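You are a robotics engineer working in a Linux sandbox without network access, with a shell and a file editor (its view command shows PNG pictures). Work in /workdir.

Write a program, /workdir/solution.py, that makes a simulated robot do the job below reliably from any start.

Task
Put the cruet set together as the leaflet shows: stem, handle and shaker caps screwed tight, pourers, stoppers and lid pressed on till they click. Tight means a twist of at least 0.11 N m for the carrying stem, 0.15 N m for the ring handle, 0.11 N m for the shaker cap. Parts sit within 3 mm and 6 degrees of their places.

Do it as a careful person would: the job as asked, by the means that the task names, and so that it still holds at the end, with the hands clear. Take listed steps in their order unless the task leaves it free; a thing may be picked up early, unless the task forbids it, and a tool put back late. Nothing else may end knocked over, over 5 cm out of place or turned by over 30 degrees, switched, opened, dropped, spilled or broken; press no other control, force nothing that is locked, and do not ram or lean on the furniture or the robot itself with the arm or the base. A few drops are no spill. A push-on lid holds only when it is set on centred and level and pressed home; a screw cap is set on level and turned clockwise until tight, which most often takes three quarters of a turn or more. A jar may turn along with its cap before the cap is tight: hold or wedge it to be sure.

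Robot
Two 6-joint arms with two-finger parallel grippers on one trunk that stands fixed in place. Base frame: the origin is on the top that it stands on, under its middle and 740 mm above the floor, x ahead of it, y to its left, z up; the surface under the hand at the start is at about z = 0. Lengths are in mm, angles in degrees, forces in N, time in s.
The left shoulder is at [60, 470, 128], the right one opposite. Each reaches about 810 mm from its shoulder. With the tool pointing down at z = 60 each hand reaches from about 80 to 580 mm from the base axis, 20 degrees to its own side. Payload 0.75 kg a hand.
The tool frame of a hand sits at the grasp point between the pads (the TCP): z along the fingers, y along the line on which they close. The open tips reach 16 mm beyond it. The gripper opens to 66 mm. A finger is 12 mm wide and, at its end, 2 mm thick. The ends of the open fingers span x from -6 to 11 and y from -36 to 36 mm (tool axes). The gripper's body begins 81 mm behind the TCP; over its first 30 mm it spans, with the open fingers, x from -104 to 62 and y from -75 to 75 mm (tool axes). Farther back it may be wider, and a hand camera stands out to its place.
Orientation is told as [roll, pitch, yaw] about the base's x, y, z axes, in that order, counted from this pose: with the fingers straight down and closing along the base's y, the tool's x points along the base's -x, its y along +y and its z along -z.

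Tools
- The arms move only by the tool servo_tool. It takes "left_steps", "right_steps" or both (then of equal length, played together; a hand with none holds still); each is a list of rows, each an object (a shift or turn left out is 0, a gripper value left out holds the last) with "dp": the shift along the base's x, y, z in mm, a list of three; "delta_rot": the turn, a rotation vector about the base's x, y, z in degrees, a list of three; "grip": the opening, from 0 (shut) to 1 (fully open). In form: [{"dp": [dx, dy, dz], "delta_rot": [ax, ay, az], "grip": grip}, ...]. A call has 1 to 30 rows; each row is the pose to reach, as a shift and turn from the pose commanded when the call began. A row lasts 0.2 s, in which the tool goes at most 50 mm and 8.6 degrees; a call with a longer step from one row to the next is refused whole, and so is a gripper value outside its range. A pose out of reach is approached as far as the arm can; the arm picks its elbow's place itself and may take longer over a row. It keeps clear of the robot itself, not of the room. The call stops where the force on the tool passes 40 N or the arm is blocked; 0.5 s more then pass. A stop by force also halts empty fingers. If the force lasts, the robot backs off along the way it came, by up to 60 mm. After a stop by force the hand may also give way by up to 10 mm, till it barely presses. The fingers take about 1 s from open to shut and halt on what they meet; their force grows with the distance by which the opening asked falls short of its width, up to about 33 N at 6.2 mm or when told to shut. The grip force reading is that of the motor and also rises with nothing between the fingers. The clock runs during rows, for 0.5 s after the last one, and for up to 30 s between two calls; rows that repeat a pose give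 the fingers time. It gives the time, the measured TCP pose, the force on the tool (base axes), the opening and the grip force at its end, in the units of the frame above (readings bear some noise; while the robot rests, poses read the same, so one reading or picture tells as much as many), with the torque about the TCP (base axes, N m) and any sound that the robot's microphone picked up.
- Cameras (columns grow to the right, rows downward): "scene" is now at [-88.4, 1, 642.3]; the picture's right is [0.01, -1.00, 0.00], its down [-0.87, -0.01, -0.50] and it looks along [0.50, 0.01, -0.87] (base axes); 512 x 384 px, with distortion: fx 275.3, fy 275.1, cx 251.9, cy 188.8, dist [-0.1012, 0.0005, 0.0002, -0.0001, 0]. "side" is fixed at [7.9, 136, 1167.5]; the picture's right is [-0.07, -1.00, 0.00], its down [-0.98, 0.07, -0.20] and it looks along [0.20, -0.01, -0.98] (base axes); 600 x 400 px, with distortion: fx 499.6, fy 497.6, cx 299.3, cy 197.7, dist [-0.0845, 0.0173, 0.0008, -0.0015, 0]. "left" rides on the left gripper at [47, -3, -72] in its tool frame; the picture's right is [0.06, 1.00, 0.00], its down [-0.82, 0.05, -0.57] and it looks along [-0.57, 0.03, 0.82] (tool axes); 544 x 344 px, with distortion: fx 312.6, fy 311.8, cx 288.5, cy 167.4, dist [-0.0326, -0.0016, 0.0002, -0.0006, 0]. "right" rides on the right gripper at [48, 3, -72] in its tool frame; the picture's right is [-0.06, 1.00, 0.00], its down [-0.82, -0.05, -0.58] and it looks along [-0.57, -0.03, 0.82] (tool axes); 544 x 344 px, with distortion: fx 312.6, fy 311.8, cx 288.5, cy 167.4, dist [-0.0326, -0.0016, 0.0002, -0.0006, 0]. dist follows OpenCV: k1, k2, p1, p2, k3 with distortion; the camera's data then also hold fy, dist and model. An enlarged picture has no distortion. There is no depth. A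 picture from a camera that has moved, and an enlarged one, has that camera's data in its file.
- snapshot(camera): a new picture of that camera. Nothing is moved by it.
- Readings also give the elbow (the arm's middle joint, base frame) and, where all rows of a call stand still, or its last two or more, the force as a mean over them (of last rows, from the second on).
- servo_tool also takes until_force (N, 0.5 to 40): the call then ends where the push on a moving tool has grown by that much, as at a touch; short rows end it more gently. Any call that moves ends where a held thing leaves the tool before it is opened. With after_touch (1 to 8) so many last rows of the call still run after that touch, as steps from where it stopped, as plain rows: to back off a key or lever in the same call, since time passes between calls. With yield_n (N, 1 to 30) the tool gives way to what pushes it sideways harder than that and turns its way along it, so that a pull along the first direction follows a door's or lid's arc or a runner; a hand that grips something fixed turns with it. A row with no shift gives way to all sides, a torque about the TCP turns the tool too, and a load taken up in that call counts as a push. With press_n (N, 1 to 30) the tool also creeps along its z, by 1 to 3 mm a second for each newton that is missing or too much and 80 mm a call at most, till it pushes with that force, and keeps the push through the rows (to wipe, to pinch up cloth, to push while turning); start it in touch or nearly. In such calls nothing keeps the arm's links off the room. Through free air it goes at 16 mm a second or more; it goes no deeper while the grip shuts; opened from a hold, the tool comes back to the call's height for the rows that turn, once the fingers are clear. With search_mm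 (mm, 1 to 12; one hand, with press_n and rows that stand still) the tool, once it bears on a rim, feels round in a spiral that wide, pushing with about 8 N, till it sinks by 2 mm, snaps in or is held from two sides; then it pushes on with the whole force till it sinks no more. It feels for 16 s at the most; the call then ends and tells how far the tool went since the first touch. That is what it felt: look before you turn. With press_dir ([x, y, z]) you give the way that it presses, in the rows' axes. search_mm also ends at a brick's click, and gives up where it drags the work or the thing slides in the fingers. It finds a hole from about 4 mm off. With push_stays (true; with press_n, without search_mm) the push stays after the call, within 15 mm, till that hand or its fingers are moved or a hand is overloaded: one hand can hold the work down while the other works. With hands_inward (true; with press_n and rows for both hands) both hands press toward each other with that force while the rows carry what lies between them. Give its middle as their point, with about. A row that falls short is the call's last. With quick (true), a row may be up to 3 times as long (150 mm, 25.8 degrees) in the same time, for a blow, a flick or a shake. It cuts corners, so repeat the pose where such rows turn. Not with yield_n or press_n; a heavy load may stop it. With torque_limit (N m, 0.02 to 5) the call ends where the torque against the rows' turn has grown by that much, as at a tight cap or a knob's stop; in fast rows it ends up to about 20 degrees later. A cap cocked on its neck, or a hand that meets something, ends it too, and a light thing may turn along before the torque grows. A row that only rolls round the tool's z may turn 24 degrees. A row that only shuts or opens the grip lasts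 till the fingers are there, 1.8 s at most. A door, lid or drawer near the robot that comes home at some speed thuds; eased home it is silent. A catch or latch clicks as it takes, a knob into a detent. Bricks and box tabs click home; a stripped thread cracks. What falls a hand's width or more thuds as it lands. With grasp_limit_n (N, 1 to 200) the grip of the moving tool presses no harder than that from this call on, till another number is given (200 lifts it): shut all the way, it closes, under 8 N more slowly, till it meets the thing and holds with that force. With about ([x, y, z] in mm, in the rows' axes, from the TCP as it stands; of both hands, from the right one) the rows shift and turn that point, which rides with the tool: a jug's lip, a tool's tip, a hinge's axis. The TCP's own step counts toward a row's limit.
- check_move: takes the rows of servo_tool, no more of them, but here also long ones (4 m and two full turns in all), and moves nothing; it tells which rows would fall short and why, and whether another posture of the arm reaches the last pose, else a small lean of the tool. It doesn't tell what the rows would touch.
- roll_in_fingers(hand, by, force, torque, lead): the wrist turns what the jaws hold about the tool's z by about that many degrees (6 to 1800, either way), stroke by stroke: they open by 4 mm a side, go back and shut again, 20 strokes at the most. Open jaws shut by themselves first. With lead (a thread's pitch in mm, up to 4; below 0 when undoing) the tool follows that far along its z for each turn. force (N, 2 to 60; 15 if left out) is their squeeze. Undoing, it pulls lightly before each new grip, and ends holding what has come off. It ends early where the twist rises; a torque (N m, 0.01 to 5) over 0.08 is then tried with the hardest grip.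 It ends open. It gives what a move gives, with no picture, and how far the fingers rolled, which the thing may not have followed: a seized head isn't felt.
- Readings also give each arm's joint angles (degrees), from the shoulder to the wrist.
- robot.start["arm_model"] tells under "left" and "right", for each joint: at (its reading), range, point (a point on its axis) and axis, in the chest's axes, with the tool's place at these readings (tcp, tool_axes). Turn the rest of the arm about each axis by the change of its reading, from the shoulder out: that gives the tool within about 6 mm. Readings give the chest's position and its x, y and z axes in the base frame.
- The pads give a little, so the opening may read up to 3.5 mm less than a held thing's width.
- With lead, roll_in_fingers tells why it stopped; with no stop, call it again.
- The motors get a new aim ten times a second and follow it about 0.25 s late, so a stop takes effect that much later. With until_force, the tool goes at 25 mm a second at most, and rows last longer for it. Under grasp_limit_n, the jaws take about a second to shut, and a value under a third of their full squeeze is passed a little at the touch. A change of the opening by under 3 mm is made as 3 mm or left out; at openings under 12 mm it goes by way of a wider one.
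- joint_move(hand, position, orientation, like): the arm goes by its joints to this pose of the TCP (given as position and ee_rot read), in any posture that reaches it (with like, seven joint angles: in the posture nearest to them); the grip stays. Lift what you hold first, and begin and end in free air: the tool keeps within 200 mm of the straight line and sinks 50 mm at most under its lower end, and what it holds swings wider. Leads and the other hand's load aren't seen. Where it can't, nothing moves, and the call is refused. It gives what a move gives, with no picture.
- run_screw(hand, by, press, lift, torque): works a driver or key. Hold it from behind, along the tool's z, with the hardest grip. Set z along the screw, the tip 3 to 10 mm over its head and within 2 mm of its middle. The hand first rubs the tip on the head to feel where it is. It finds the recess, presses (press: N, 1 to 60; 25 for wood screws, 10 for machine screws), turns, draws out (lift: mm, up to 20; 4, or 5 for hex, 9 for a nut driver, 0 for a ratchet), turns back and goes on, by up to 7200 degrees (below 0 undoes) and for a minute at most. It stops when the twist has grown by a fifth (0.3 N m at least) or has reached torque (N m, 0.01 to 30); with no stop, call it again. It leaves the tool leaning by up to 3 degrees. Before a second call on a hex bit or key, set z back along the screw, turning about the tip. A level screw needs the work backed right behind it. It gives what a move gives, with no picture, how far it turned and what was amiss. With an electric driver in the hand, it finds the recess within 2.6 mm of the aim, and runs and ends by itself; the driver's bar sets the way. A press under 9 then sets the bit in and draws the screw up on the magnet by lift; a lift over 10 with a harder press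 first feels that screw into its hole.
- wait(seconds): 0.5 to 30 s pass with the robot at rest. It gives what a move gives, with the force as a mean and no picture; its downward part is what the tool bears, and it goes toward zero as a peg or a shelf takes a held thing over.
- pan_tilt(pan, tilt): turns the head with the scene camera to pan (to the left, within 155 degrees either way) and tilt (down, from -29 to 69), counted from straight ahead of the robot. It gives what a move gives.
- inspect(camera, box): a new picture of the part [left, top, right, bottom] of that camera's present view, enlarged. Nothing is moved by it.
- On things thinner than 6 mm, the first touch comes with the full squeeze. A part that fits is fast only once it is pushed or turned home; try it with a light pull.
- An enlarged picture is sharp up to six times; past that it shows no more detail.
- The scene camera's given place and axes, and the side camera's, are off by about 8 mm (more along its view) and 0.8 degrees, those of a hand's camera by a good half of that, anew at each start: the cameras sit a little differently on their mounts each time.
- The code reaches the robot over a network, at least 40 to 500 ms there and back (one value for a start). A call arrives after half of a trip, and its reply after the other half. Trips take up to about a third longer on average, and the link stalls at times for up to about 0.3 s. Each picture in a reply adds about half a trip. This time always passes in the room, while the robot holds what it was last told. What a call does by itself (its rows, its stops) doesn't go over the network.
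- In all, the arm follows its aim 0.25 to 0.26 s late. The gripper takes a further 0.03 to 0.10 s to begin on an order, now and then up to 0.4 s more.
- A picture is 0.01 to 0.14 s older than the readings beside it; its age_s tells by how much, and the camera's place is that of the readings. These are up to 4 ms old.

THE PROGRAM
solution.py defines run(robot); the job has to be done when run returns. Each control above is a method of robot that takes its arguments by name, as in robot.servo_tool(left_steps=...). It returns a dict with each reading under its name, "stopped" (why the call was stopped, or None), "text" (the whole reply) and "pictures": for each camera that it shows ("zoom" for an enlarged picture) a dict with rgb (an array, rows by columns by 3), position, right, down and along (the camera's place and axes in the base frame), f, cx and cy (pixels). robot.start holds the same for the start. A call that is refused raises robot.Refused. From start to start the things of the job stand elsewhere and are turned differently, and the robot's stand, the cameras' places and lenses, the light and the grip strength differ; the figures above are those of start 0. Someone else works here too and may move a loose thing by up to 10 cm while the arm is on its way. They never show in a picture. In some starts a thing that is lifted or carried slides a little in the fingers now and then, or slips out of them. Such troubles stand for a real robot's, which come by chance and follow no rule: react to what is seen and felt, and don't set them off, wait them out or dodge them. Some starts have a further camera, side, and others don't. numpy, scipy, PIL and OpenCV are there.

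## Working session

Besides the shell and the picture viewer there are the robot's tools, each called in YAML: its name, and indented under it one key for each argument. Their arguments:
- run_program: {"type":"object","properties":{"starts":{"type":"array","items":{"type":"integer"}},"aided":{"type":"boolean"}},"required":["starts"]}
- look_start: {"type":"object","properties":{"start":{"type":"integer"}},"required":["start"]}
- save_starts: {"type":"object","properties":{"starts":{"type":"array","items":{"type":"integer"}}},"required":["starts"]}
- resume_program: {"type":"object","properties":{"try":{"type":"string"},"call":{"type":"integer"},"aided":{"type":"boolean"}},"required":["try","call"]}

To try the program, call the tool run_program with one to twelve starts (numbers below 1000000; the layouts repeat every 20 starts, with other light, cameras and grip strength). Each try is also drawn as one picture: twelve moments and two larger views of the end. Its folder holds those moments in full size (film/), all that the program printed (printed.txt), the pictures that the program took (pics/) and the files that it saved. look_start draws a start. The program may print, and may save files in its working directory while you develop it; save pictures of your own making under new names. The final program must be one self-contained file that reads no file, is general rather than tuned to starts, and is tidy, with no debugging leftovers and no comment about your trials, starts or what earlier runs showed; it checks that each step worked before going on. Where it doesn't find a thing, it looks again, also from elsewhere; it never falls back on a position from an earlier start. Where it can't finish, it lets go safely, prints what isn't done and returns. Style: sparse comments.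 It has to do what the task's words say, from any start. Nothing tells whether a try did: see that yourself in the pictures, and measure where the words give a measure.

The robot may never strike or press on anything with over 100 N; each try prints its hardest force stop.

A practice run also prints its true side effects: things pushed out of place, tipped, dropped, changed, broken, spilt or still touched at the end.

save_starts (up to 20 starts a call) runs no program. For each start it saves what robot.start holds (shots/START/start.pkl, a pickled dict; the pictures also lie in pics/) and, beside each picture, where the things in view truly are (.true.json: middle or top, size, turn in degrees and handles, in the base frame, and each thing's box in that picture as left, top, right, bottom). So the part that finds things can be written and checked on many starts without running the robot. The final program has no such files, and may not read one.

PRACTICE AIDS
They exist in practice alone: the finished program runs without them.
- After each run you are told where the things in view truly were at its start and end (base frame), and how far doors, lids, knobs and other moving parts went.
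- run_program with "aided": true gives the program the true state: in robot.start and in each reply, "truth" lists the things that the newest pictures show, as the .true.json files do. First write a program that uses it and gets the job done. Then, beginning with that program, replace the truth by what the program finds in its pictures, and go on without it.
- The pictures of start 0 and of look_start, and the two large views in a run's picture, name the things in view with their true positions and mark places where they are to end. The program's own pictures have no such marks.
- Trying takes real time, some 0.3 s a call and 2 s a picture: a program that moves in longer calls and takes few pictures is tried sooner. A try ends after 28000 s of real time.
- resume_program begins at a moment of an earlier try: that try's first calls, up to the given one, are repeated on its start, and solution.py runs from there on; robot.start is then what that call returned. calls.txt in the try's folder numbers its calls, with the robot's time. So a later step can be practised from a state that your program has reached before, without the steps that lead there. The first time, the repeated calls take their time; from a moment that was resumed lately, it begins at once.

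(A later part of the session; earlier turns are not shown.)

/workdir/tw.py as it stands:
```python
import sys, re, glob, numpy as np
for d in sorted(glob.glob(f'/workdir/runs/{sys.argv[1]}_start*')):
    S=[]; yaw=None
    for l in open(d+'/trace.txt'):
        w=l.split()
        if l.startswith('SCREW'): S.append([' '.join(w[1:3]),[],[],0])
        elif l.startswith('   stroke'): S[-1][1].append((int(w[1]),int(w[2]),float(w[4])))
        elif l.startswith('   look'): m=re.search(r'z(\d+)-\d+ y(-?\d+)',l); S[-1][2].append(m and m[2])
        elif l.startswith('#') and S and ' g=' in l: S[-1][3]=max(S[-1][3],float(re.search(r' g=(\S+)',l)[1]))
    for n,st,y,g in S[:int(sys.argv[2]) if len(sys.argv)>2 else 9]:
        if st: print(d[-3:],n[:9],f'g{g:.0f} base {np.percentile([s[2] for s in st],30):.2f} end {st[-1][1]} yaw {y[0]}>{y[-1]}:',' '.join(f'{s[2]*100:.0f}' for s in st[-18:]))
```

```bash
cd /workdir && cat src/job.py
```

```text
# ---------------------------------------------------------------- keeping track of the table

STEPS = [  # part, kind, tint, base; its height on the base when home, and when it first meets the mouth
    ('stem', STEM, 'steel', 'block', BLOCK_TOP, 46.0),
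    ('oil cruet', OIL, 'green', 'block', POCKET_FLOOR, BLOCK_TOP),
    ('vinegar cruet', VINEGAR, 'red', 'block', POCKET_FLOOR, BLOCK_TOP),
    ('oil pourer', OIL_POURER, 'green', 'oil cruet', 93.0, 105.0),
    ('vinegar pourer', VINEGAR_POURER, 'red', 'vinegar cruet', 80.0, 92.0),
    ('oil stopper', OIL_STOPPER, 'green', 'oil pourer', 23.1, 37.3),
    ('vinegar stopper', VINEGAR_STOPPER, 'red', 'vinegar pourer', 23.1, 37.3),
    ('salt shaker', SHAKER, 'white', 'block', POCKET_FLOOR, BLOCK_TOP),
    ('pepper shaker', SHAKER, 'black', 'block', POCKET_FLOOR, BLOCK_TOP),
    ('salt cap', CAP, 'grey', 'salt shaker', 52.5, 62.0),
    ('pepper cap', CAP, 'grey', 'pepper shaker', 52.5, 62.0),
    ('pot', POT, 'blue', 'block', POCKET_FLOOR, BLOCK_TOP),
    ('lid', LID, 'wood', 'pot', 62.0, 70.0),
    ('ring', RING, 'steel', 'stem', 120.0, 130.0)]
THREADS = {STEM: (1440, 0.11), CAP: (540, 0.11), RING: (1440, 0.15)}  # length in degrees, twist when tight
PUSH_FITS = (*POURERS, *STOPPERS, LID)
HOVER, BORDER = 24, 20
POSTURES = [  # roll, lean and distance of a hand's camera in the calibration views
    (0, 0, 290), (-70, -20, 260), (-140, 15, 270), (0, -35, 240), (70, 10, 260), (140, 25, 290)]
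CLEARINGS = [(60, 0, 0), (400, 0, 0), (200, 130, 0), (200, -130, 0), (300, 400, 0), (300, -400, 0)]


class Seat:
    """Where a part belongs on its base, and how deep it goes in or on from the first touch."""

    def __init__(self, base, place, depth):
        self.base, self.place, self.depth = base, place, depth

    @property
    def pose(self):
        return self.base.pose @ self.place


class Bench:
    """The things on the table as last seen, and the cameras and arms that look at them."""

    def __init__(self, robot):
        self.robot = robot
        self.arms = [Arm(robot, hand) for hand in SIDE]
        self.head_error, self.earlier, self.setbacks = np.eye(4), None, 0
        self.block = Thing('block', BLOCK, 'wood')
        self.trays = [Thing('tray', TRAY, 'white') for _ in SIDE]
        self.cups = [Thing('cup', CUP, 'pale') for _ in SIDE]
        self.parts = {}
        for name, kind, tint, base, height, mouth in STEPS:
            part = self.parts[name] = Thing(name, kind, tint)
            place = frame([*SEATS.get(name, (0, 0)), height])
            part.seat = Seat(self.parts.get(base, self.block), place, mouth - height)

    def things(self):
        return [t for t in (self.block, *self.trays, *self.parts.values(), *self.cups) if t.pose is not None]

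    def move_block(self, T):
        self.block.pose = T
        for part in self.parts.values():
            if part.base:
                part.pose = part.base.pose @ part.place

    def far_edge(self):
        return max([apply(t.pose, sheet(*(BLOCK_HALF if t is self.block else TRAY_HALF), 0))[:, 0].max()
                    for t in self.things() if t.kind in (BLOCK, TRAY)], default=480.0)

    def room(self, *skip):
        """The table and what stands on it; a lost part may be anywhere, and the leaflet leans behind the trays."""
        skip = [*skip, *(arm.load for arm in self.arms)]
        strays = [t.middle[0] + 30 for t in self.things() if t.held_before]
        far = np.clip(max(strays, default=0), self.far_edge(), self.far_edge() + BORDER)
        floor = max([part.kind.height + TRAY_FLOOR for part in self.parts.values() if part.pose is None], default=-3)
        behind = [(far + 500 + gap, 0, 0, 500, 2000, 0, top) for gap, top in ((15, 45), (40, 90), (65, 135), (90, 320))]
        prisms = [p for t in self.things() if t not in skip for p in t.prisms()]
        return Room(FIXTURES + prisms + behind + [(0, 0, 0, 2000, 2000, 0, floor)])

    def travel(self, arm, T):
        arm.anchor()
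        arm.follow(route(self.room(), arm, T))

    def park(self, *arms):
        for arm in arms:
            state = state_of(arm.pose)
            lean = np.clip(state[5], -25, 25) if arm.load else 0
            T = frame_of([250, 540 * SIDE[arm.hand], 240, 20 * SIDE[arm.hand], 0, lean])
            if np.linalg.norm(state[:3] - T[:3, 3]) > 35:
                self.travel(arm, T)

    def make_way(self, arm):
        self.park(*(other for other in self.arms if other is not arm))

    def overview(self):
        self.park(*self.arms)
        view = panorama(self.robot)
        view.camera = self.head_error @ view.camera
        return view

    def survey(self, view):
        """Checks in the head camera's view that everything is where it was, and seeks what is not."""
        finder = Finder(view)
        for thing in (self.block, *self.trays):
            fit, poses = Fit(None, 0.0, 0), stances(thing.kind)
            if thing.pose is not None:
                fit = finder.judge(thing, thing.pose, 8, self.things())
                poses = [T for T in poses if thing is not self.block or T[:3, 0] @ thing.pose[:3, 0] > 0]
            if fit.share < 0.7:
                fit = best_of(fit, finder.locate(thing, poses, (50, -480), (520, 480)))
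            log('   survey', thing.name, round(fit.share, 2))
            if fit.share > 0.3:
                thing.pose = view.on_table(fit.pose)
                finder.accept(thing)
            elif thing is self.block:
                raise Setback('the block is not to be seen')
        self.move_block(self.block.pose)
        missing, held = [], [arm.load for arm in self.arms]
        for part in sorted(self.parts.values(), key=lambda p: (list(TINTS).index(p.tint), -p.kind.height)):
            if part not in held:
                fit = Fit(None, 0.0, 0) if part.pose is None else finder.judge(part, part.pose, 3, self.things())
                SHARES.append(f'{part.name[:3]}{part.name.split()[-1][:2]}={fit.share:.2f}')  # dev
                if fit.share < (GONE if part.done else SEEN):
                    missing.append(part)
                    continue
                if not part.base:
                    part.pose = shifted(rested(part.kind, fit.pose), (part.pose - fit.pose)[2, 3] * Z)
                finder.accept(part)
        log('   survey', *SHARES); SHARES.clear()
        self.seek(finder, missing, SURE)
        self.seek(finder, [part for part in missing if not part.held_before], LIKELY)
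        for cup, tray in zip(self.cups, self.trays):
            if tray.pose is not None:
                fit = finder.locate(cup, stances(CUP), tray.pose[:2, 3] - 90, tray.pose[:2, 3] + 90)
                cup.pose = rested(CUP, fit.pose) if fit.share > 0.55 else None
                log('   survey cup', round(fit.share, 2), fit.pose is not None and apply(inv(tray.pose), fit.pose[:3, 3]))
        self.earlier = self.earlier if self.earlier and self.setbacks else view
        finder.open *= changes(view, self.earlier)
        self.seek(finder, [part for part in missing if part.held_before and not part.done], LIKELY)

    def seek(self, finder, missing, least, low=(0, -560), high=(700, 560)):
        """Searches for parts in front of the leaflet; a match that need not be sure may also lie toppled or askew."""
        high = min(high[0], self.far_edge() + BORDER), high[1]
        for part in sorted(missing, key=lambda part: part.done):
            if part not in finder.known:
                fits = [finder.locate(part, stances(part.kind, part.kind in TIPPY or least < SURE), low, high)]
                if least < SURE and self.setbacks:
                    fits.append(finder.locate(part, stances(part.kind, askew=True), low, high))
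                fits += [finder.judge(part, shifted(part.seat.pose @ T, k * part.seat.depth * Z), 3)
                         for T in stances(part.kind) for k in (0, 0.4, 0.8) if part.held_before]
                fit = best_of(*fits)
                log('   seek', part.name, round(fit.share, 2), fit.pose is not None and (fit.pose[:3, 3], fit.pose[:3, 2]), TRUE(part, fit.pose))
                if fit.share > least:
                    part.pose, part.base, part.done = rested(part.kind, fit.pose), None, False
                    finder.accept(part)

    def peer(self, target, radius, *posture):
        """A view of the surroundings of a point by the hand on that side, if it can take one."""
        arm = self.arms[int(target[1] < 0)]
        T = lookout(self.room(), arm, target, *posture)
        if T is None or arm.load:
            return None
        self.make_way(arm)
        self.travel(arm, T)
        arm.open_to(66)
        return arm.view(padded(target[None], radius))

    def look_around(self, part):
        """Searches the table with the hands' cameras for a part that the head does not see."""
        grid = np.array(list(itertools.product((140, 280, 400), (-420, -260, -80, 80, 260, 420), (0.0,))))
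        for target in sorted(grid, key=lambda target: np.linalg.norm(target - part.last_at)):
            view = self.peer(target, 130, 0, 20, 300)
            if view:
                finder = Finder(view)
                for thing in self.things():
                    finder.accept(thing)
                for least in (SURE, LIKELY):
                    self.seek(finder, [part], least, target[:2] - 130, target[:2] + 130)
                if part.pose is not None:
                    return
        part.not_at.clear()
        raise Setback(f'the {part.name} is not to be found')

    def spot(self, part):
        return np.r_[part.middle[:2], ground(part.middle[None], self.things())]

    def study(self, part):
        """Tells from several sides how a fallen part lies."""
        kind, screen = part.kind, screens(part, part.pose, self.things())
        views = [self.peer(part.middle, kind.height / 2 + 30, roll, -10, 200) for roll in (0, 115, -115)]
        views = [view for view in views if view]
        poses = [shifted(T, self.spot(part)) for T in (*stances(kind, True, True), *tumbles(kind, 120, 12))]
        evidence, T = scrutinise(views, kind, [part.pose] + poses, screen)
        log('STUDY', part.name, STUDIED(self, part, views), round(evidence), round(angle(T[:3, 2], Z)), TRUE(part, T))
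        if evidence < 25 * max(len(views), 2):
            if evidence < 15 * len(views):
                part.not_at.append(part.middle)
            part.lose()
            raise Setback(f'the {part.name} is not where it was seen')
        part.pose = rested(kind, T)

    def calibrate(self):
        """Finds each arm's joint offsets, and the block's place, from views of the block in varied postures."""
        seen, guess, x = [], self.block.pose, np.zeros(15)

        def block_at(x):
            return step_pose(guess, np.r_[x[12:14], 0, 0, 0, x[14]])

        def misfit(x):
            out = [x[:12] / np.tile([1, 0.7, 0.7, 2.5, 2, 3], 2), x[12:] / [8, 8, 1.5]]
            for k, q, camera, pose, weight in seen:
                truly = fk(self.arms[k].hand, q + x[6 * k:6 * k + 6]) @ self.arms[k].mount
                out.append(weight @ pose_gap(camera @ inv(truly) @ block_at(x), pose))
            return np.concatenate(out)

        for k, arm in enumerate(self.arms):
            arm.find_mount()
            arm.open_to(66)
            for posture in POSTURES:
                T = lookout(self.room(), arm, apply(self.block.pose, BLOCK_TOP * Z), *posture)
                if T is None:
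                    continue
                self.travel(arm, T)
                view = arm.view(padded(apply(self.block.pose, BLOCK.points), 25))
                fit = refine([view], BLOCK.shapes, self.block.pose, belief(20, 3), search=35)
                fit = refine([view], BLOCK.shapes, self.block.pose, belief(20, 3), start=fit.pose)
                if fit.share > SURE and fit.count > 80:
                    spread = np.linalg.inv(fit.information + 1e-6 * np.eye(6)) + np.diag([0.25] * 3 + [0.02] * 3)
                    seen.append((k, ik(arm.hand, arm.read), view.camera, fit.pose,
                                 np.linalg.inv(np.linalg.cholesky(spread))))
                    x = optimize.least_squares(misfit, x, loss='soft_l1', f_scale=1.5).x
                    self.arms[0].offsets, self.arms[1].offsets = x[:6], x[6:12]
                    self.block.pose = block_at(x)
            self.park(arm)
            if sum(entry[0] == k for entry in seen) < 3:
                raise Setback(f'the {arm.hand} camera has too few views of the block')
        log('CALIBRATED', len(seen), x, np.abs(misfit(x)).max(), TRUE(self.block))

    def prepare(self):
        """Finds the things, and brings the arms and the head camera into agreement about them."""
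        self.robot.pan_tilt(pan=0, tilt=60)
        view = self.overview()
        self.survey(view)
        before = refine([view], BLOCK.shapes, self.block.pose, belief(12, [1, 1, 8])).pose
        self.calibrate()
        view = self.overview()
        after = refine([view], BLOCK.shapes, before, belief(12, [1, 1, 8]))
        if after.share < 0.5 or np.linalg.norm(view.project(after.pose[:3, 3]) - view.project(before[:3, 3])) > 2:
            raise Setback('the block was moved while the arms were being calibrated')
        change = self.block.pose @ inv(after.pose)
        self.head_error, view.camera = change @ self.head_error, change @ view.camera
        for thing in (*self.trays, *self.parts.values()):
            thing.pose = None
        self.survey(view)
        salt, pepper, first, second = pairs = [part for part in self.parts.values() if part.kind in (SHAKER, CAP)]
        if all(part.pose is not None for part in pairs):
            if (first.middle - second.middle) @ (salt.middle - pepper.middle) < 0:
                first.pose, second.pose = second.pose, first.pose

    def examine(self, arm, thing, search=10.0, about=None, others=()):
        """Fits a thing that is not in the hand to a new picture, from its pose and from any others given."""
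        kind, guesses = thing.kind, []
        if kind is RING and not stance(thing.pose):
            others = [thing.pose @ standing([0, 0, 0], yaw) for yaw in (-32, -16, 16, 32)]
        for T in (thing.pose, *others):
            pivot = (apply(T, kind.height / 2 * Z) if about is None else about) - T[:3, 3]
            tilt = 0.5 if abs(T[2, 2]) > 0.97 else 4
            guesses.append((T, belief([6, 6, 1.5 if thing.base else 2.5], [tilt, tilt, 8 + 2 * tilt], pivot=pivot)))
        view = arm.view(padded(apply(thing.pose, kind.points), search + 3))
        fit = best_fit(view, kind, guesses, screens(thing, thing.pose, self.things()), search)
        if thing.tint == 'white':
            fit.share /= 1 - 0.8 * view.glare(kind.shapes, fit.pose)
        return fit

    def examine_load(self, arm, knocked=False):
        """Fits the held thing to a new picture; it may have slid between the pads, or swung when it was knocked."""
        part = arm.load
        view = arm.view(padded(apply(part.pose, part.kind.points), 8))
< truncated lines 277-543 >
...nd)[:3, 3])
        for height in (depth - 2.5, depth - 5, depth - 7.5, -2):
            arm.glide(here, shifted(put, height * Z), stride=3)
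            here, left = shifted(put, height * Z), part.pose[2, 3] - floor
            if left > depth - 2.7 and left - height > (3.2 if part.kind.height > 60 else 4.7):
                break
        log('   peck', round(height - depth, 1), (part.pose - put @ arm.in_hand)[:3, 3], 'mouth', round(depth, 1))
        tool = arm.pose
        if left < min(6, depth - 3.5):
            arm.command([arm.aim_for(tool, force=2)] * 2)
            return None
        arm.glide(here, shifted(put, (depth + clear) * Z))
        self.examine_load(arm, knocked=True)
        return (tool @ arm.in_hand)[:3, 3]

    def insert(self, arm):
        """Carries the held part over its seat and feels it into the mouth, allowing for the hand's drift."""
        part, seat = arm.load, arm.load.seat
        self.examine_load(arm)
        cost, put = self.best_put(self.room(), arm, part, arm.in_hand, seat.pose)
        if cost == np.inf or arm.slide > 10:
            self.put_down(arm)
            raise Setback(f'the {part.name} cannot be brought to its place as it is held')
        self.approach(arm, put, (seat.depth + HOVER) * Z)
        self.examine_load(arm)
        arm.heard.clear()
        stops, drift = np.zeros((0, 3)), np.zeros(3)
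        for k in range(24):
            if k % 3 == 0:
                hover = shifted(put, (seat.depth + HOVER) * Z)
                aside = vantage(self.room(), arm, seat, hover, self.things())
                if np.any(aside != hover):
                    arm.glide(hover, aside, stride=10)
                goal = self.sight(arm, seat.base, seat.place[:3, 3])
                if part.kind is CAP:
                    goal[2, 3] = seat.pose[2, 3]
                if np.any(aside != hover):
                    arm.glide(aside, hover, stride=10)
            put = seating(arm.in_hand, goal, put, 90 if part.kind is SHAKER else 1)
            if arm.slide > 10 or strain(arm.hand, put) == np.inf or body_clearance(self.room(), arm.hand, put) < 2:
                raise Setback(f'the {part.name} has shifted too far in the fingers')
            nudge = likeliest(stops - goal[:3, 3], 2 + 2 * self.setbacks) - drift
            log('   aim', nudge, drift, goal[:3, 3])
            stop = self.peck(arm, shifted(put, nudge), HOVER if k % 3 == 2 else 12)
            if stop is None:
                break
            stops = np.vstack([stops, stop])
            drift += (np.clip(stop - goal[:3, 3] - nudge, -3, 3) * [1, 1, 0] - drift) / (k + 2)
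        else:
            raise Setback(f'the {part.name} does not go into its place')
        log('   seated', part.name, 'pecks', k + 1, nudge[:2], part.pose[:3, 3] - goal[:3, 3], part.pose[:3, 2])
        yaw = bearing((inv(seat.pose) @ part.pose)[:, 0]) if part.kind.period else 0
        proud = np.clip(part.pose[2, 3] - goal[2, 3], 0, seat.depth - 3) if part.kind not in VESSELS else 0
        part.base, part.place = seat.base, seat.place @ standing(proud * Z, yaw)
        self.let_go(arm, part, part.kind.width + 2 * PLAY)
        part.snapped = bool(arm.heard & {'snap', 'click'})
        self.move_block(self.block.pose)
        fit = self.examine(arm, part, search=5)
        off = fit.pose[:3, 3] - goal[:3, 3]
        log('   placed', part.name, round(fit.share, 2), off, TRUE(part, fit.pose), TRUE(seat.base))
        if fit.share > SEEN and (np.hypot(off[0], off[1]) > 5 or off[2] > max(seat.depth / 2, 8)):
            part.pose, part.base = rested(part.kind, fit.pose), None
            raise Setback(f'the {part.name} does not sit in its place')
        if fit.share < SEEN:
            raise Setback(f'the {part.name} is not where it was put')

    def swing(self, room, arm, part, hold, lean):
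        """The widest range of headings, from high to low, through which a hand can turn on a part."""
        upright = standing(part.pose[:3, 3])
        best, run = [], []
        for heading in bearing(upright[:3, 3] - shoulder(arm.hand)) + np.arange(150, -151, -10):
            T = upright @ grasp(hold, heading, lean)
            free = (strain(arm.hand, shifted(T, 12 * Z)) < 6 and body_clearance(room, arm.hand, T) > 9
                    and room.clearance(apply(T, finger_points(self.gape(part)))) > 2.5)
            run = run + [heading] if free else []
            best = max(best, run, key=len)
        return (best[0], best[-1]) if best else (0, 0)

    def gape(self, part):
        return 62 if part.kind is RING else part.kind.width + 2 * PLAY

    def plan_turning(self, part):
        """The arm, its lean, its range of headings for each hold, and the tool frame by which it comes and goes.

        The ring is held by its foot; where that leaves less than a half turn, across its hoop in between.
        """
        room, kind, best = self.room(part), part.kind, (np.inf,)
        for lean, arm in itertools.product((0, -8, 8, -15, 15, -22, 22, -29), self.arms):
            cost = (lean / 5) ** 2 + np.linalg.norm(part.middle - shoulder(arm.hand)) / 200
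            if cost > best[0] or not fits_in_hand(kind, lean):
                continue
            ranges = {kind: self.swing(room, arm, part, kind, lean)}
            (high, low), least = ranges[kind], 40
            width = high - low
            if kind is RING and width < 200:
                top, bottom = ranges[HOOP] = self.swing(room, arm, part, HOOP, lean)
                width, least = min(high - bottom, top - low, top - bottom + 20) - 20, 80
            if width < least:
                continue
            leans = [lean + more for more in (0, -10, -20) if fits_in_hand(kind, lean + more)]
            doors = [standing(part.pose[:3, 3]) @ grasp(kind, heading, other)
                     for heading in np.arange(low, high + 1, 20) for other in leans]
            entry, door = cheapest([(awkwardness(room, arm.hand, T, self.gape(part), way_out(kind, part.pose, T))
                                     + ((state_of(T)[5] - lean) / 12) ** 2, T) for T in doors])
            best = cheapest([best, (cost + 400 / width + entry / 3 + self.whim(door), arm, lean, ranges, door)])
        if best[0] == np.inf:
            raise Setback(f'neither hand has room to turn the {part.name}')
        log('SCREW', part.name, round(best[0], 1), best[1].hand, best[2], np.round(list(best[3].values())).tolist(), state_of(best[4]))
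        return best[1:]

    def screw(self, part):
        """Turns a part in strokes, and in small steps toward the thread's end, till its twist has risen enough."""
        kind, (thread, tight) = part.kind, THREADS[part.kind]
        arm, lean, ranges, door = self.plan_turning(part)

        def tool(height, heading, lean):
            R = turn(heading * Z) @ turn(lean * Y) @ DOWN
            return frame(part.pose[:3, 3] + height * Z - R @ PAD, R)

        def advance(degrees):
            part.place = part.place @ standing([0, 0, 0], -degrees * (kind is RING))
            part.place[2, 3] = part.seat.place[2, 3] + 4 * max(0, 1 - part.turned / thread)
            self.move_block(self.block.pose)

        def look():
            found = self.sight(arm, part, kind.grip_height * Z)
            advance(-bearing((inv(part.pose) @ found)[:, 0]))
            log('   look', found[:3, 3] - kind.grip_height * Z, round(bearing(found[:, 0])), TRUE(part), TRUE(self.block))

        def shift_to(goal):
            arm.open_to(self.gape(part))
            arm.anchor()
            if arm.play([tool(*state) for state in np.linspace(here, goal, 2 + int(max(abs(goal - here)) / 8))]):
                raise Setback(f'the {arm.hand} hand was stopped')
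            return goal

        def stroke_from(hold):
            high, low = ranges[hold]
            start = high - (high - bearing(part.pose[:, 0]) - 90 * (hold is HOOP)) % 180 if kind is RING else high
            return low - start, hold, start

        middle, (heading, _, tilt) = np.mean(ranges[kind]), state_of(door)[3:]
        here = entry = np.array([kind.grip_height, middle + wrap(heading - middle), tilt])
        self.approach(arm, door, way_out(kind, part.pose, door))
        arm.open_to(min(self.gape(part) + 20, 66))
        look()
        self.descend(arm, part, tool(*here), self.gape(part))
        arm.heard.clear()
        wary, limit = False, max(thread, part.turned) + 400
        while part.turned < limit and not part.done and 'crack' not in arm.heard:
            room_left, hold, start = cheapest(map(stroke_from, ranges))
            if room_left > -10:
                break
            here = shift_to(np.array([hold.grip_height, start, lean]))
            with contextlib.suppress(Setback):
                look()
            if np.linalg.norm(apply(arm.pose, PAD) - apply(tool(*here), PAD)) > 1.2:
                arm.settle(tool(*here), PAD, within=1.0)
            self.grip(arm, part, hold.width)
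            while here[1] > ranges[hold][1] + 4 and part.turned < limit and not part.done:
                free = 0 if wary else thread - 70 - part.turned
                step = min(here[1] - ranges[hold][1], max(min(free, 100), 6))
                headings = np.linspace(here[1], here[1] - step, 2 + int(step / 7.5))[1:]
                stop = arm.command([arm.aim_for(tool(here[0], h, lean), force=2) for h in headings], torque_limit=0.3)
                gone = step - wrap(state_of(arm.pose)[3] - headings[-1]) if stop else step
                here, part.turned = here - [0, gone, 0], part.turned + gone
                advance(gone)
                if not stop:
                    (part.idle if step > 20 else part.twists).append(arm.twist)
                part.done = is_tight(part.twists, part.idle, tight, stop)
                log('   stroke', round(gone), round(part.turned), 'twist', round(arm.twist, 2), apply(arm.pose, PAD) - apply(tool(*here), PAD), stop or '')
                if stop:
                    wary = True
                    break
        here = shift_to(entry)
        self.let_go(arm, part, self.gape(part))
        with contextlib.suppress(Setback):
            look()
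        log('TIGHT', round(part.turned), round(100 * np.median(part.idle + [0.13])), round(100 * max(part.twists, default=0)))
        if not part.done:
            raise Setback(f'the {part.name} does not get tight')

    def press(self, part):
        """Presses a part home with the fingertips, harder and harder till it snaps in."""
        kind = part.kind
        top, opening = (23.1, 13) if kind in POURERS else (kind.height, 0)
        room, rise, best = self.room(part), (kind.height - top + 24) * Z, (np.inf,)
        for lean, arm in itertools.product((0, -5, 5, -10, 10, -15, 15, -20, 20, -25, 25), self.arms):
            for spin in range(0, 360, 15) if (lean / 6) ** 2 < best[0] else ():
                R = turn(spin * Z) @ turn(lean * Y) @ DOWN
                T = frame(apply(part.pose, top * Z) - R @ NAIL, R)
                cost = awkwardness(room, arm.hand, T, opening, rise) + (lean / 6) ** 2 + self.whim(T)
                best = cheapest([best, (cost, arm, T)])
        if best[0] == np.inf:
            raise Setback(f'neither hand can press on the {part.name}')
        _, arm, T = best
        log('PRESS', part.name, round(best[0], 1), arm.hand, state_of(T)[3:])
        self.approach(arm, T, rise)
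        arm.open_to(kind.width + 20)
        T = shifted(T, self.sight(arm, part, top * Z)[:3, 3] - apply(T, NAIL))
        arm.open_to(opening)
        above = shifted(T, rise - 19 * Z)
        arm.settle(above, NAIL, [7], within=1.0)
        arm.heard.clear()
        arm.glide(above, T)
        for force in range(5, 60, 5):
            stop = arm.command([arm.aim_for(T, force - less) for less in (3, 1.5, 0)])
            log('   press', force, pose_gap(arm.pose, T), arm.reply[arm.hand + '_contact_force'], stop or '', arm.heard or '')
            if stop or arm.heard:
                break
        if not stop:
            arm.command([arm.aim_for(T, force * share) for share in (0.6, 0.3, 0)])
        arm.glide(T, shifted(T, rise), stride=8)
        if not arm.heard & {'snap', 'click'}:
            raise Setback(f'the {part.name} has not clicked')
        part.snapped, part.place[2, 3] = True, part.seat.place[2, 3]

    def mount(self, part):
        self.survey(self.overview())
        for lost in self.parts.values():
            if lost.pose is None:
                self.look_around(lost)
        if not part.base:
            self.insert(next((arm for arm in self.arms if arm.load), None) or self.fetch(part))
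        if part.kind in THREADS:
            self.screw(part)
        if part.kind in PUSH_FITS and not part.snapped:
            self.press(part)
        part.done = True

    def withdraw(self, keep):
        """Takes the hands up and out of the way; what they hold is put back unless it is to be kept."""
        for arm in self.arms:
            if arm.load:
                arm.shut()
            elif arm.width < 56 and arm.reply[arm.hand + '_grip_force'] > 5:
                arm.open_to(arm.width + 2 * PLAY + 1)
            arm.anchor()
            here = arm.pose
            ways = [rise * Z for rise in (70, 45, 20) if strain(arm.hand, shifted(here, rise * Z)) < np.inf]
            if ways and self.room().clearance(apply(here, finger_points(arm.width)) - 20 * Z) < 25:
                arm.glide(here, shifted(here, ways[0]), stride=10)
            if arm.load and not keep:
                self.put_down(arm)
        self.park(*self.arms)

    def persist(self, step, *arguments):
        """Tries a step several times, whatever goes wrong in it; tells whether it worked."""
        self.failed.clear()
        for self.setbacks in range(18):
            try:
                if self.setbacks:
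                    self.withdraw(keep=self.setbacks % 3 > 0)
                step(*arguments)
                return True
            except Exception as setback:
                print(f'Setback: {setback}')
                self.failed.append(self.latest)
                log('SETBACK', setback)
        return False

    def assemble(self):
        """Mounts the parts in their order, till a last look finds them all in place."""
        for _ in range(2 * len(self.parts)):
            if all(part.done for part in self.parts.values()):
                self.persist(lambda: self.survey(self.overview()))
            part = next((part for part in self.parts.values() if not part.done), None)
            if part: checkpoint(self, part.name.replace(' ', '_'))  # dev
            if part is None or not self.persist(self.mount, part):
                return


def run(robot):
    job = Job(robot)
    if job.persist(job.prepare):
        job.assemble()
    job.persist(job.withdraw, False)
    undone = [name for name, part in job.parts.items() if not part.done]
    print('Not done: ' + ', '.join(undone) if undone else 'The cruet set is put together.')
```

```bash
cd /workdir && grep -n "def is_tight" -A 22 src/job.py && grep -n "def best_put" -A 32 src/job.py && ls runs | sed 's/_start.*//' | uniq -c | tail -20
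```

```text
319:def is_tight(twists, idle, needed, stopped):
320-    """Whether the twist has risen well past what is needed; where the pads slip, a smaller margin has to do."""
321-    if len(twists) < 2:
322-        return False
323-    rise = np.array(twists) - np.median(idle + [0.13, 0.13])
324-    steady = (rise[1:] + rise[:-1]) / 2
325-    wanted = 0 if stopped else 0.26 - 0.008 * np.sum(steady > 0.06)
326-    return steady.max() > max(wanted, needed + 0.04) or rise[-1] > 0.35
327-
328-
329-class Job(Bench):
330-
331-    def __init__(self, robot):
332-        super().__init__(robot)
333-        self.chance, self.failed = np.random.default_rng(1), []
334-        self.origin, self.latest = None, np.eye(4)
335-
336-    def whim(self, T):
337-        """A cost at random, and for tool frames like those that have failed, so that another way is tried."""
338-        alike = sum(np.all(np.abs(T - U) < [0.4, 0.4, 0.4, 25]) for U in self.failed)
339-        return self.chance.uniform(0, 3 * min(self.setbacks, 6)) + 5 * alike
340-
341-    def approach(self, arm, T, way):
355:    def best_put(self, room, arm, part, in_hand, goal):
356-        """The best tool frame for bringing a held part to a goal; the ring is to lie along the block."""
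357-        kind, options, opening = part.kind, [], pinch(part.kind, in_hand)[1] + 2 * PLAY
358-        seated = np.allclose(goal, part.seat.pose)
359-        on_stem, rise = kind is RING and seated, part.seat.depth + HOVER if seated else 30
360-        level = -bearing(in_hand[1]) * (abs(in_hand[1, 2]) < 0.7)
361-        for spin in (level, level + 180) if stance(goal) else range(0, 360, 15 if on_stem else kind.period or 15):
362-            pose = goal @ standing([0, 0, 0], spin - 4 * on_stem)
363-            T = pose @ inv(in_hand)
364-            cost = awkwardness(room, arm.hand, T, opening, way_out(kind, pose, T), rise * Z)
365-            options.append((cost + self.whim(T) + 20 * (on_stem and spin % 180 > 0), T))
366-        return cheapest(options)
367-
368-    def plan_carrying(self, room, part, start, goal, most=np.inf):
369-        """The cost, arm and tool frame of the best way to take a part from one pose to another."""
370-        best = (most, None, None)
371-        for (cost, lean, roll), arm in itertools.product(grip_leans(part.kind, start, goal), self.arms):
372-            if cost < best[0] and max(np.linalg.norm(T[:3, 3] - shoulder(arm.hand)) for T in (start, goal)) < 780:
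373-                first, take = self.best_take(room, arm, part.kind, start, lean, roll)
374-                if cost + first < best[0]:
375-                    second = self.best_put(room, arm, part, inv(take) @ start, goal)[0]
376-                    best = cheapest([best, (cost + first + second, arm, take)])
377-        return best
378-
379-    def stopovers(self, room, part, start):
380-        """Poses in which a part could be set down in free space, as it is or more upright."""
381-        spots = np.array([(x, y, 0.0) for x in range(100, 480, 20) for y in range(-400, 401, 20)])
382-        spots = spots[np.hypot(spots[:, 0] - 60, np.abs(spots[:, 1]) - 470) > 240]
383-        spots[:, 2] = ground(spots, self.things())
384-        pegs = [(*apply(t.pose, peg)[:2], 0, 0, 0, 5, 20) for t in self.trays if t.pose is not None for peg in PEGS]
385-        around = Room([p for p in room.prisms if p[6] > TRAY_FLOOR] + pegs)
386-        spots = spots[around.gaps(spots * [1, 1, 0]) > 29]
387-        poses = [T for T in stances(part.kind, True) if stance(T) == 1 and stance(start)]
     12 024
     12 025
     12 026
     12 027
     12 028
     12 029
     12 030
      4 031
     10 032
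      1 033
      1 034
      1 035
      1 036
      1 037
      1 038
     10 039
     12 040
      6 041
     12 042
     12 043
```

```bash
cd /workdir && for r in 027 032 039; do ls runs/${r}_start*/trace.txt >/dev/null 2>&1 && python3 tw.py $r | grep -E "ring|stem"; done
```

```text
241 stem 4.0 g34 base 0.13 end 1484 yaw -148>-164: 13 17 15 18 12 17 14 15 13 10 17 24 32 29 30 34 34 28
241 ring 4.2 g34 base 0.15 end 1460 yaw 87>95: 13 14 13 16 15 17 16 19 18 19 17 24 22 17 20 23 35 38
243 stem 3.7 g34 base 0.12 end 1496 yaw -120>-120: 12 9 9 12 17 16 26 26 30 29 31 27 18 23 32 27 23 22
243 ring 3.9 g34 base 0.14 end 1460 yaw -92>-82: 15 16 10 14 11 17 13 16 17 16 15 25 23 17 16 26 31 42
245 stem 4.8 g34 base 0.10 end 1484 yaw -13>-29: 10 12 9 7 10 13 10 13 17 21 24 28 33 25 24 13 18 33
245 ring 4.3 g34 base 0.11 end 1466 yaw -175>-171: 8 11 12 15 14 14 13 9 16 16 22 17 11 16 24 32 33 36
247 stem 3.9 g24 base 0.11 end 1502 yaw -172>174: 9 15 11 16 11 12 16 20 28 28 31 24 19 22 20 30 26 23
247 ring 4.1 g24 base 0.13 end 1466 yaw 104>109: 11 14 13 12 12 14 15 17 18 19 20 18 13 20 27 30 30 40
250 stem 3.7 g24 base 0.10 end 1460 yaw -156>-167: 9 11 12 7 12 11 12 9 13 14 8 14 11 16 19 28 32 35
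250 ring 3.8 g24 base 0.12 end 1466 yaw 80>83: 8 11 14 15 15 8 13 10 9 17 22 18 17 21 23 29 32 38
252 stem 4.3 g34 base 0.10 end 1460 yaw -158>-173: 9 9 12 11 11 13 10 11 10 10 14 13 16 24 24 19 36 31
252 ring 4.5 g34 base 0.11 end 1465 yaw -90>-86: 14 10 16 16 13 15 11 14 18 13 24 18 12 18 27 27 35 41
253 stem 4.2 g29 base 0.13 end 1496 yaw -148>-147: 12 14 14 14 13 21 12 23 31 26 30 33 30 21 19 23 32 25
253 ring 4.3 g29 base 0.13 end 1478 yaw -33>-39: 13 13 13 14 13 15 18 15 16 16 21 25 16 16 21 27 32 40
254 stem 4.0 g25 base 0.12 end 1490 yaw -157>-153: 8 12 12 7 15 18 23 28 30 25 21 22 22 27 27 23 14 25
254 ring 4.2 g24 base 0.13 end 1472 yaw 151>151: 11 9 11 14 13 14 12 10 14 20 19 14 17 23 25 32 36 37
255 stem 4.1 g28 base 0.11 end 1496 yaw -153>-153: 13 14 11 14 14 20 17 16 19 25 25 27 25 22 13 23 30 28
255 ring 4.4 g28 base 0.11 end 1465 yaw 157>161: 11 10 13 11 15 11 12 8 12 17 21 17 11 14 23 28 35 38
256 stem 3.8 g28 base 0.10 end 1490 yaw -161>-176: 12 8 8 13 9 9 10 14 22 19 27 27 29 18 21 19 33 31
256 ring 4.0 g28 base 0.11 end 1472 yaw -16>-18: 14 8 6 15 14 11 13 12 14 21 14 13 14 23 28 33 35 47
257 stem 4.4 g34 base 0.10 end 1502 yaw -151>178: 15 11 11 10 12 14 12 12 8 16 16 21 27 31 31 31 26 21
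257 ring 9.6 g34 base 0.10 end 1477 yaw 100>90: 10 13 15 8 3 10 10 12 10 13 16 23 28 24 19 18 36 39
259 stem 3.7 g34 base 0.09 end 1454 yaw -172>-174: 9 12 12 8 9 8 11 12 11 9 18 18 16 23 23 29 32 37
259 ring 3.8 g34 base 0.11 end 1460 yaw 76>82: 8 11 14 15 14 12 12 10 10 8 14 24 21 16 19 27 32 35
022 stem 6.1 g24 base 0.11 end 1496 yaw 144>143: 10 15 11 9 6 13 17 20 24 25 30 32 27 18 14 20 29 20
022 ring 4.2 g24 base 0.11 end 1466 yaw -157>-154: 10 13 14 11 12 11 9 9 13 16 22 17 12 8 24 28 35 37
024 stem 4.5 g28 base 0.11 end 1508 yaw -149>-149: 8 9 10 11 15 22 28 26 29 28 27 15 18 32 24 23 15 23
024 ring 18.0 g28 base 0.07 end 1442 yaw -90>-90: 10 2 12 2 7 9 12 11 7 7 7 11 6 16 23 29 37 52
025 stem 4.0 g29 base 0.11 end 1514 yaw -158>-155: 8 18 23 21 14 16 23 27 30 26 21 14 23 31 21 18 16 24
025 ring 5.9 g29 base 0.11 end 1466 yaw 6>8: 17 12 9 11 11 14 12 9 12 19 22 14 10 20 25 32 33 35
027 stem 6.7 g26 base 0.10 end 1460 yaw 56>60: 15 6 11 5 7 12 11 6 7 12 14 22 19 20 18 25 29 36
028 stem 3.3 g30 base 0.12 end 1478 yaw -171>174: 8 9 12 14 10 14 13 12 14 13 17 16 27 27 28 34 35 27
028 ring 5.7 g30 base 0.15 end 1460 yaw 170>178: 14 15 16 22 15 15 18 14 22 22 23 23 18 14 23 28 37 41
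031 stem 3.6 g26 base 0.11 end 1484 yaw -161>-160: 10 11 17 9 8 9 18 21 26 29 29 24 20 12 24 29 21 18
031 ring 3.7 g26 base 0.11 end 1466 yaw -118>-115: 11 16 11 14 10 12 13 12 14 13 20 12 10 12 24 27 35 37
033 stem 4.2 g34 base 0.12 end 1442 yaw -155>-152: 13 13 10 14 11 13 12 11 10 8 16 12 19 26 30 30 42 31
034 stem 4.1 g34 base 0.11 end 1460 yaw -163>-163: 9 9 13 13 16 17 10 13 9 18 20 23 28 29 33 29 25 20
034 ring 5.1 g33 base 0.11 end 1466 yaw -29>-25: 10 10 12 11 12 14 11 14 11 15 25 17 15 2 21 26 35 41
035 stem 4.1 g33 base 0.09 end 1466 yaw -155>-170: 8 8 9 11 13 11 10 9 10 9 9 20 22 28 31 31 27 20
035 ring 4.4 g33 base 0.11 end 1460 yaw 154>161: 9 7 13 14 15 14 12 9 11 12 19 25 16 16 13 29 30 37
038 stem 4.0 g29 base 0.12 end 1478 yaw -145>-141: 12 13 15 14 13 17 13 13 14 20 30 28 31 34 25 14 19 32
038 ring 4.2 g28 base 0.14 end 1466 yaw -15>-9: 14 15 15 10 15 15 15 16 15 13 19 25 17 18 28 34 32 42
041 stem 4.0 g34 base 0.14 end 1472 yaw -152>-153: 17 18 14 16 18 18 12 13 15 18 27 23 19 28 32 32 34 33
041 ring 4.1 g34 base 0.14 end 1459 yaw 76>84: 12 15 15 17 16 13 14 17 13 18 18 27 19 19 21 28 35 39
043 stem 3.7 g27 base 0.11 end 1484 yaw -122>-121: 14 13 13 11 9 11 14 18 21 29 32 30 30 25 19 19 24 26
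043 ring 3.9 g27 base 0.14 end 1466 yaw -94>-89: 13 14 14 18 17 14 13 15 17 17 23 19 16 18 29 30 37 44
045 stem 4.1 g25 base 0.10 end 1490 yaw -157>-157: 9 8 10 12 9 13 20 19 14 21 26 25 30 26 21 16 15 28
045 ring 4.2 g25 base 0.11 end 1484 yaw 8>-5: 8 8 11 13 13 13 19 15 11 19 19 14 13 23 26 30 32 38
046 stem 7.0 g34 base 0.10 end 1448 yaw -38>-40: 11 10 13 13 10 8 10 13 13 11 8 11 20 23 27 30 35 32
046 ring 4.0 g34 base 0.11 end 1464 yaw -97>-94: 8 10 17 11 10 13 15 11 14 19 22 19 16 9 18 29 36 40
049 stem 3.8 g34 base 0.10 end 1460 yaw 89>88: 11 11 9 9 9 10 12 14 12 12 13 11 15 29 30 28 36 31
049 ring 3.9 g34 base 0.10 end 1477 yaw -2>-13: 10 9 11 11 12 17 9 11 9 11 22 22 18 7 19 29 37 41
050 stem 3.7 g33 base 0.10 end 1460 yaw -169>-169: 10 10 9 11 10 9 11 11 11 9 10 18 19 18 25 29 31 37
050 ring 6.9 g33 base 0.10 end 1467 yaw 21>25: 10 11 9 14 14 17 9 14 8 11 15 20 14 14 24 27 34 36
052 stem 4.2 g31 base 0.11 end 1478 yaw -151>-155: 11 11 8 13 11 11 10 15 19 26 26 15 13 24 29 30 27 25
052 ring 4.4 g30 base 0.13 end 1471 yaw -91>-92: 14 11 13 15 16 10 13 14 11 18 17 13 2 24 31 35 35 36
055 stem 4.1 g34 base 0.10 end 1478 yaw -153>-168: 8 11 10 8 13 12 11 11 11 17 16 22 24 15 14 28 29 32
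055 ring 4.3 g34 base 0.12 end 1470 yaw 156>155: 14 13 13 12 6 8 15 13 11 18 17 13 12 21 31 32 35 55
057 stem 4.4 g31 base 0.10 end 1496 yaw -149>-165: 10 11 12 14 7 10 12 8 17 23 26 28 31 31 28 21 18 27
057 ring 11.8 g31 base 0.13 end 1448 yaw -80>-80: 14 14 11 14 14 12 12 15 12 12 14 18 18 22 28 34 38 64
059 stem 3.7 g34 base 0.10 end 1454 yaw -169>-171: 10 9 7 11 14 10 14 12 14 9 10 13 17 23 26 29 30 35
059 ring 3.8 g34 base 0.11 end 1478 yaw 76>66: 13 13 7 11 12 9 12 17 8 9 21 23 15 21 25 28 34 43
```

```bash
cd /workdir && ls runs/027_start1257 2>/dev/null || ls runs | grep 027; d=$(ls -d runs/027_start*257); ls $d; grep -n "SCREW ring" -A 400 $d/trace.txt | grep -v "^[0-9]*-#" | cut -c1-210 | tail -60
```

```text
027_start241
027_start243
027_start245
027_start247
027_start250
027_start252
027_start253
027_start254
027_start255
027_start256
027_start257
027_start259
032_start1027
035_start1027
038_start1027
calls.txt
cp_lid.pkl
cp_oil_cruet.pkl
cp_oil_pourer.pkl
cp_oil_stopper.pkl
cp_pepper_cap.pkl
cp_pepper_shaker.pkl
cp_pot.pkl
cp_ring.pkl
cp_salt_cap.pkl
cp_salt_shaker.pkl
cp_stem.pkl
cp_vinegar_cruet.pkl
cp_vinegar_pourer.pkl
cp_vinegar_stopper.pkl
film
film.png
fits
lenses.pkl
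pics
printed.txt
solution.py
trace.txt
1593-   fit 247 RING call 924 share 0.77 n 143 moved [-0.1  0.4  0.6 -0.1 -0.2  0.2] at [380.7 -37.  157. ]
1594-   look [380.7 -37.  157. ] 93 <ring 378,-38 z157-217 y-87 t0 err [ 2.7  1.  -0.5]> <block 343,-47 z0-46 y-76 t0 err [2.8 0.9 0. ]>
1597-   stroke 100 1009 twist 0.14 [-0.5 -0.6 -0. ] 
1599-   stroke 19 1028 twist 0.07 [-0.3 -0.4 -0.1] 
1602-   options [(0.85, 1), (0.4, 1), (0.4, 1), (0.33, 1), (0.32, 1)]
1603-   fit 248 RING call 930 share 0.85 n 209 moved [ 0.3 -0.3  0.2 -0.3 -0.   0.8] at [381.  -37.3 156.4]
1604-   look [381.  -37.2 156.4] -25 <ring 378,-38 z156-216 y155 t0 err [3.  0.8 0.1]> <block 343,-47 z0-46 y-76 t0 err [3.2 0.7 0. ]>
1606-   settle 0 0 [ 0.3 -0.1 -0.3]
1609-   stroke 60 1089 twist 0.11 [ 1.  -0.1 -0.5] 
1612-   options [(0.8, 1), (0.32, 1), (0.3, 1), (0.25, 1), (0.23, 1)]
1613-   fit 249 RING call 936 share 0.80 n 145 moved [-0.1  0.3  0.6 -0.1 -0.3 -0.2] at [380.9 -36.9 156.6]
1614-   look [380.9 -36.9 156.6] -86 <ring 378,-38 z156-216 y94 t0 err [ 2.9  1.1 -0. ]> <block 343,-47 z0-46 y-76 t0 err [3. 1. 0.]>
1617-   stroke 100 1189 twist 0.15 [-0.6 -0.8  0. ] 
1619-   stroke 21 1209 twist 0.14 [-0.4 -0.7  0. ] 
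1622-   options [(0.83, 1), (0.38, 1), (0.38, 1), (0.34, 1), (0.33, 1)]
1623-   fit 250 RING call 942 share 0.83 n 209 moved [ 0.2 -0.5  0.3 -0.2 -0.1  0.4] at [381.  -37.4 156. ]
1624-   look [381.  -37.4 156. ] 154 <ring 378,-38 z156-216 y-26 t0 err [ 3.   0.6 -0.4]> <block 343,-47 z0-46 y-76 t0 err [3.2 0.6 0. ]>
1627-   stroke 60 1269 twist 0.11 [-0.6 -0.3  0. ] 
1630-   options [(0.8, 1), (0.32, 1), (0.31, 1), (0.3, 1), (0.29, 1)]
1631-   fit 251 RING call 947 share 0.80 n 140 moved [-0.3  0.5  0.7 -0.  -0.2  0.3] at [380.8 -36.9 156.2]
1632-   look [380.7 -36.9 156.2] 94 <ring 378,-38 z156-216 y-86 t0 err [ 2.7  1.1 -0.5]> <block 343,-47 z0-46 y-76 t0 err [2.9 1.1 0. ]>
1634-   settle 0 0 [ 0.9 -0.7  0.7]
1636-   settle 1 0 [-0.8 -0.4  0.2]
1639-   stroke 100 1369 twist 0.09 [ 0.3 -1.   0.4] 
1641-   stroke 6 1375 twist 0.1 [ 0.1 -1.2  0.4] 
1643-   stroke 6 1381 twist 0.13 [ 0.3 -1.2  0.4] 
1645-   stroke 6 1387 twist 0.15 [ 0.3 -1.3  0.3] 
1648-   options [(0.84, 1), (0.41, 1), (0.41, 1), (0.37, 1), (0.34, 1)]
1649-   fit 252 RING call 957 share 0.84 n 205 moved [ 0.1 -0.3  0.4 -0.3 -0.1  0.4] at [380.9 -37.2 155.6]
1650-   look [380.9 -37.1 155.6] -23 <ring 378,-38 z155-215 y157 t0 err [2.9 0.9 0.1]> <block 343,-47 z0-46 y-76 t0 err [3.  0.8 0. ]>
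1653-   stroke 6 1393 twist 0.08 [ 0.6  1.4 -0.1] 
1655-   stroke 6 1399 twist 0.03 [0.7 1.3 0. ] 
1657-   stroke 6 1405 twist 0.1 [0.9 0.9 0.1] 
1659-   stroke 6 1411 twist 0.1 [1.2 0.8 0.1] 
1661-   stroke 6 1417 twist 0.12 [1.3 0.6 0.1] 
1663-   stroke 6 1423 twist 0.1 [1.4 0.5 0.1] 
1665-   stroke 6 1429 twist 0.13 [ 1.7  0.3 -0. ] 
1667-   stroke 6 1435 twist 0.16 [ 1.8  0.2 -0.1] 
1669-   stroke 6 1441 twist 0.23 [ 2.   0.  -0.1] 
1671-   stroke 6 1447 twist 0.28 [ 2.1 -0.1 -0.2] 
1674-   options [(0.72, 1), (0.32, 1), (0.31, 1), (0.29, 1), (0.22, 1)]
1675-   fit 253 RING call 971 share 0.72 n 167 moved [-0.2  0.2  0.5 -0.  -0.3  0.6] at [380.7 -37.  155.5]
1676-   look [380.6 -37.  155.5] -83 <ring 378,-38 z155-215 y97 t0 err [2.6 1.  0. ]> <block 343,-47 z0-46 y-76 t0 err [2.8 1.  0. ]>
1679-   stroke 6 1453 twist 0.24 [-0.1  0.4 -0.7] 
1681-   stroke 6 1459 twist 0.19 [ 0.1 -0.  -0.7] 
1683-   stroke 6 1465 twist 0.18 [ 0.1 -0.2 -0.8] 
1685-   stroke 6 1471 twist 0.36 [ 0.2  0.2 -0.8] 
1687-   stroke 6 1477 twist 0.39 [ 0.3 -0.1 -0.8] 
1691-   options [(0.4, 1), (0.39, 1), (0.32, 1), (0.31, 1), (0.24, 1)]
1692-   fit 254 RING call 981 share 0.78 n 300 moved [ 0.7 -0.1  0.3 -0.1 -0.2 -9. ] at [381.3 -37.1 155.3]
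1693-   look [381.3 -37.1 155.3] -90 <ring 378,-38 z155-215 y90 t0 err [3.3 0.9 0. ]> <block 343,-47 z0-46 y-76 t0 err [3.4 0.9 0. ]>
1694-TIGHT 1477 13 39
1696-   survey block 0.74
1697-   survey tray 0.95
1698-   survey tray 0.89
1699-   survey oilcr=0.74 oilpo=0.54 oilst=0.60 vincr=0.78 vinpo=0.69 vinst=0.59 potpo=0.55 pepsh=0.46 lidli=0.67 stest=0.79 rinri=0.78 salca=0.58 pepca=0.54 salsh=0.52
1700-   survey cup 0.69 [-1.4 61.6  3.9]
1701-   survey cup 0.73 [ -0.9 -62.4   4. ]
1702-SURVEY call 988 t 1628.3 cpu 2.1 unknown [] off []
1703-END t 1628.3 cpu 144.239351795
```

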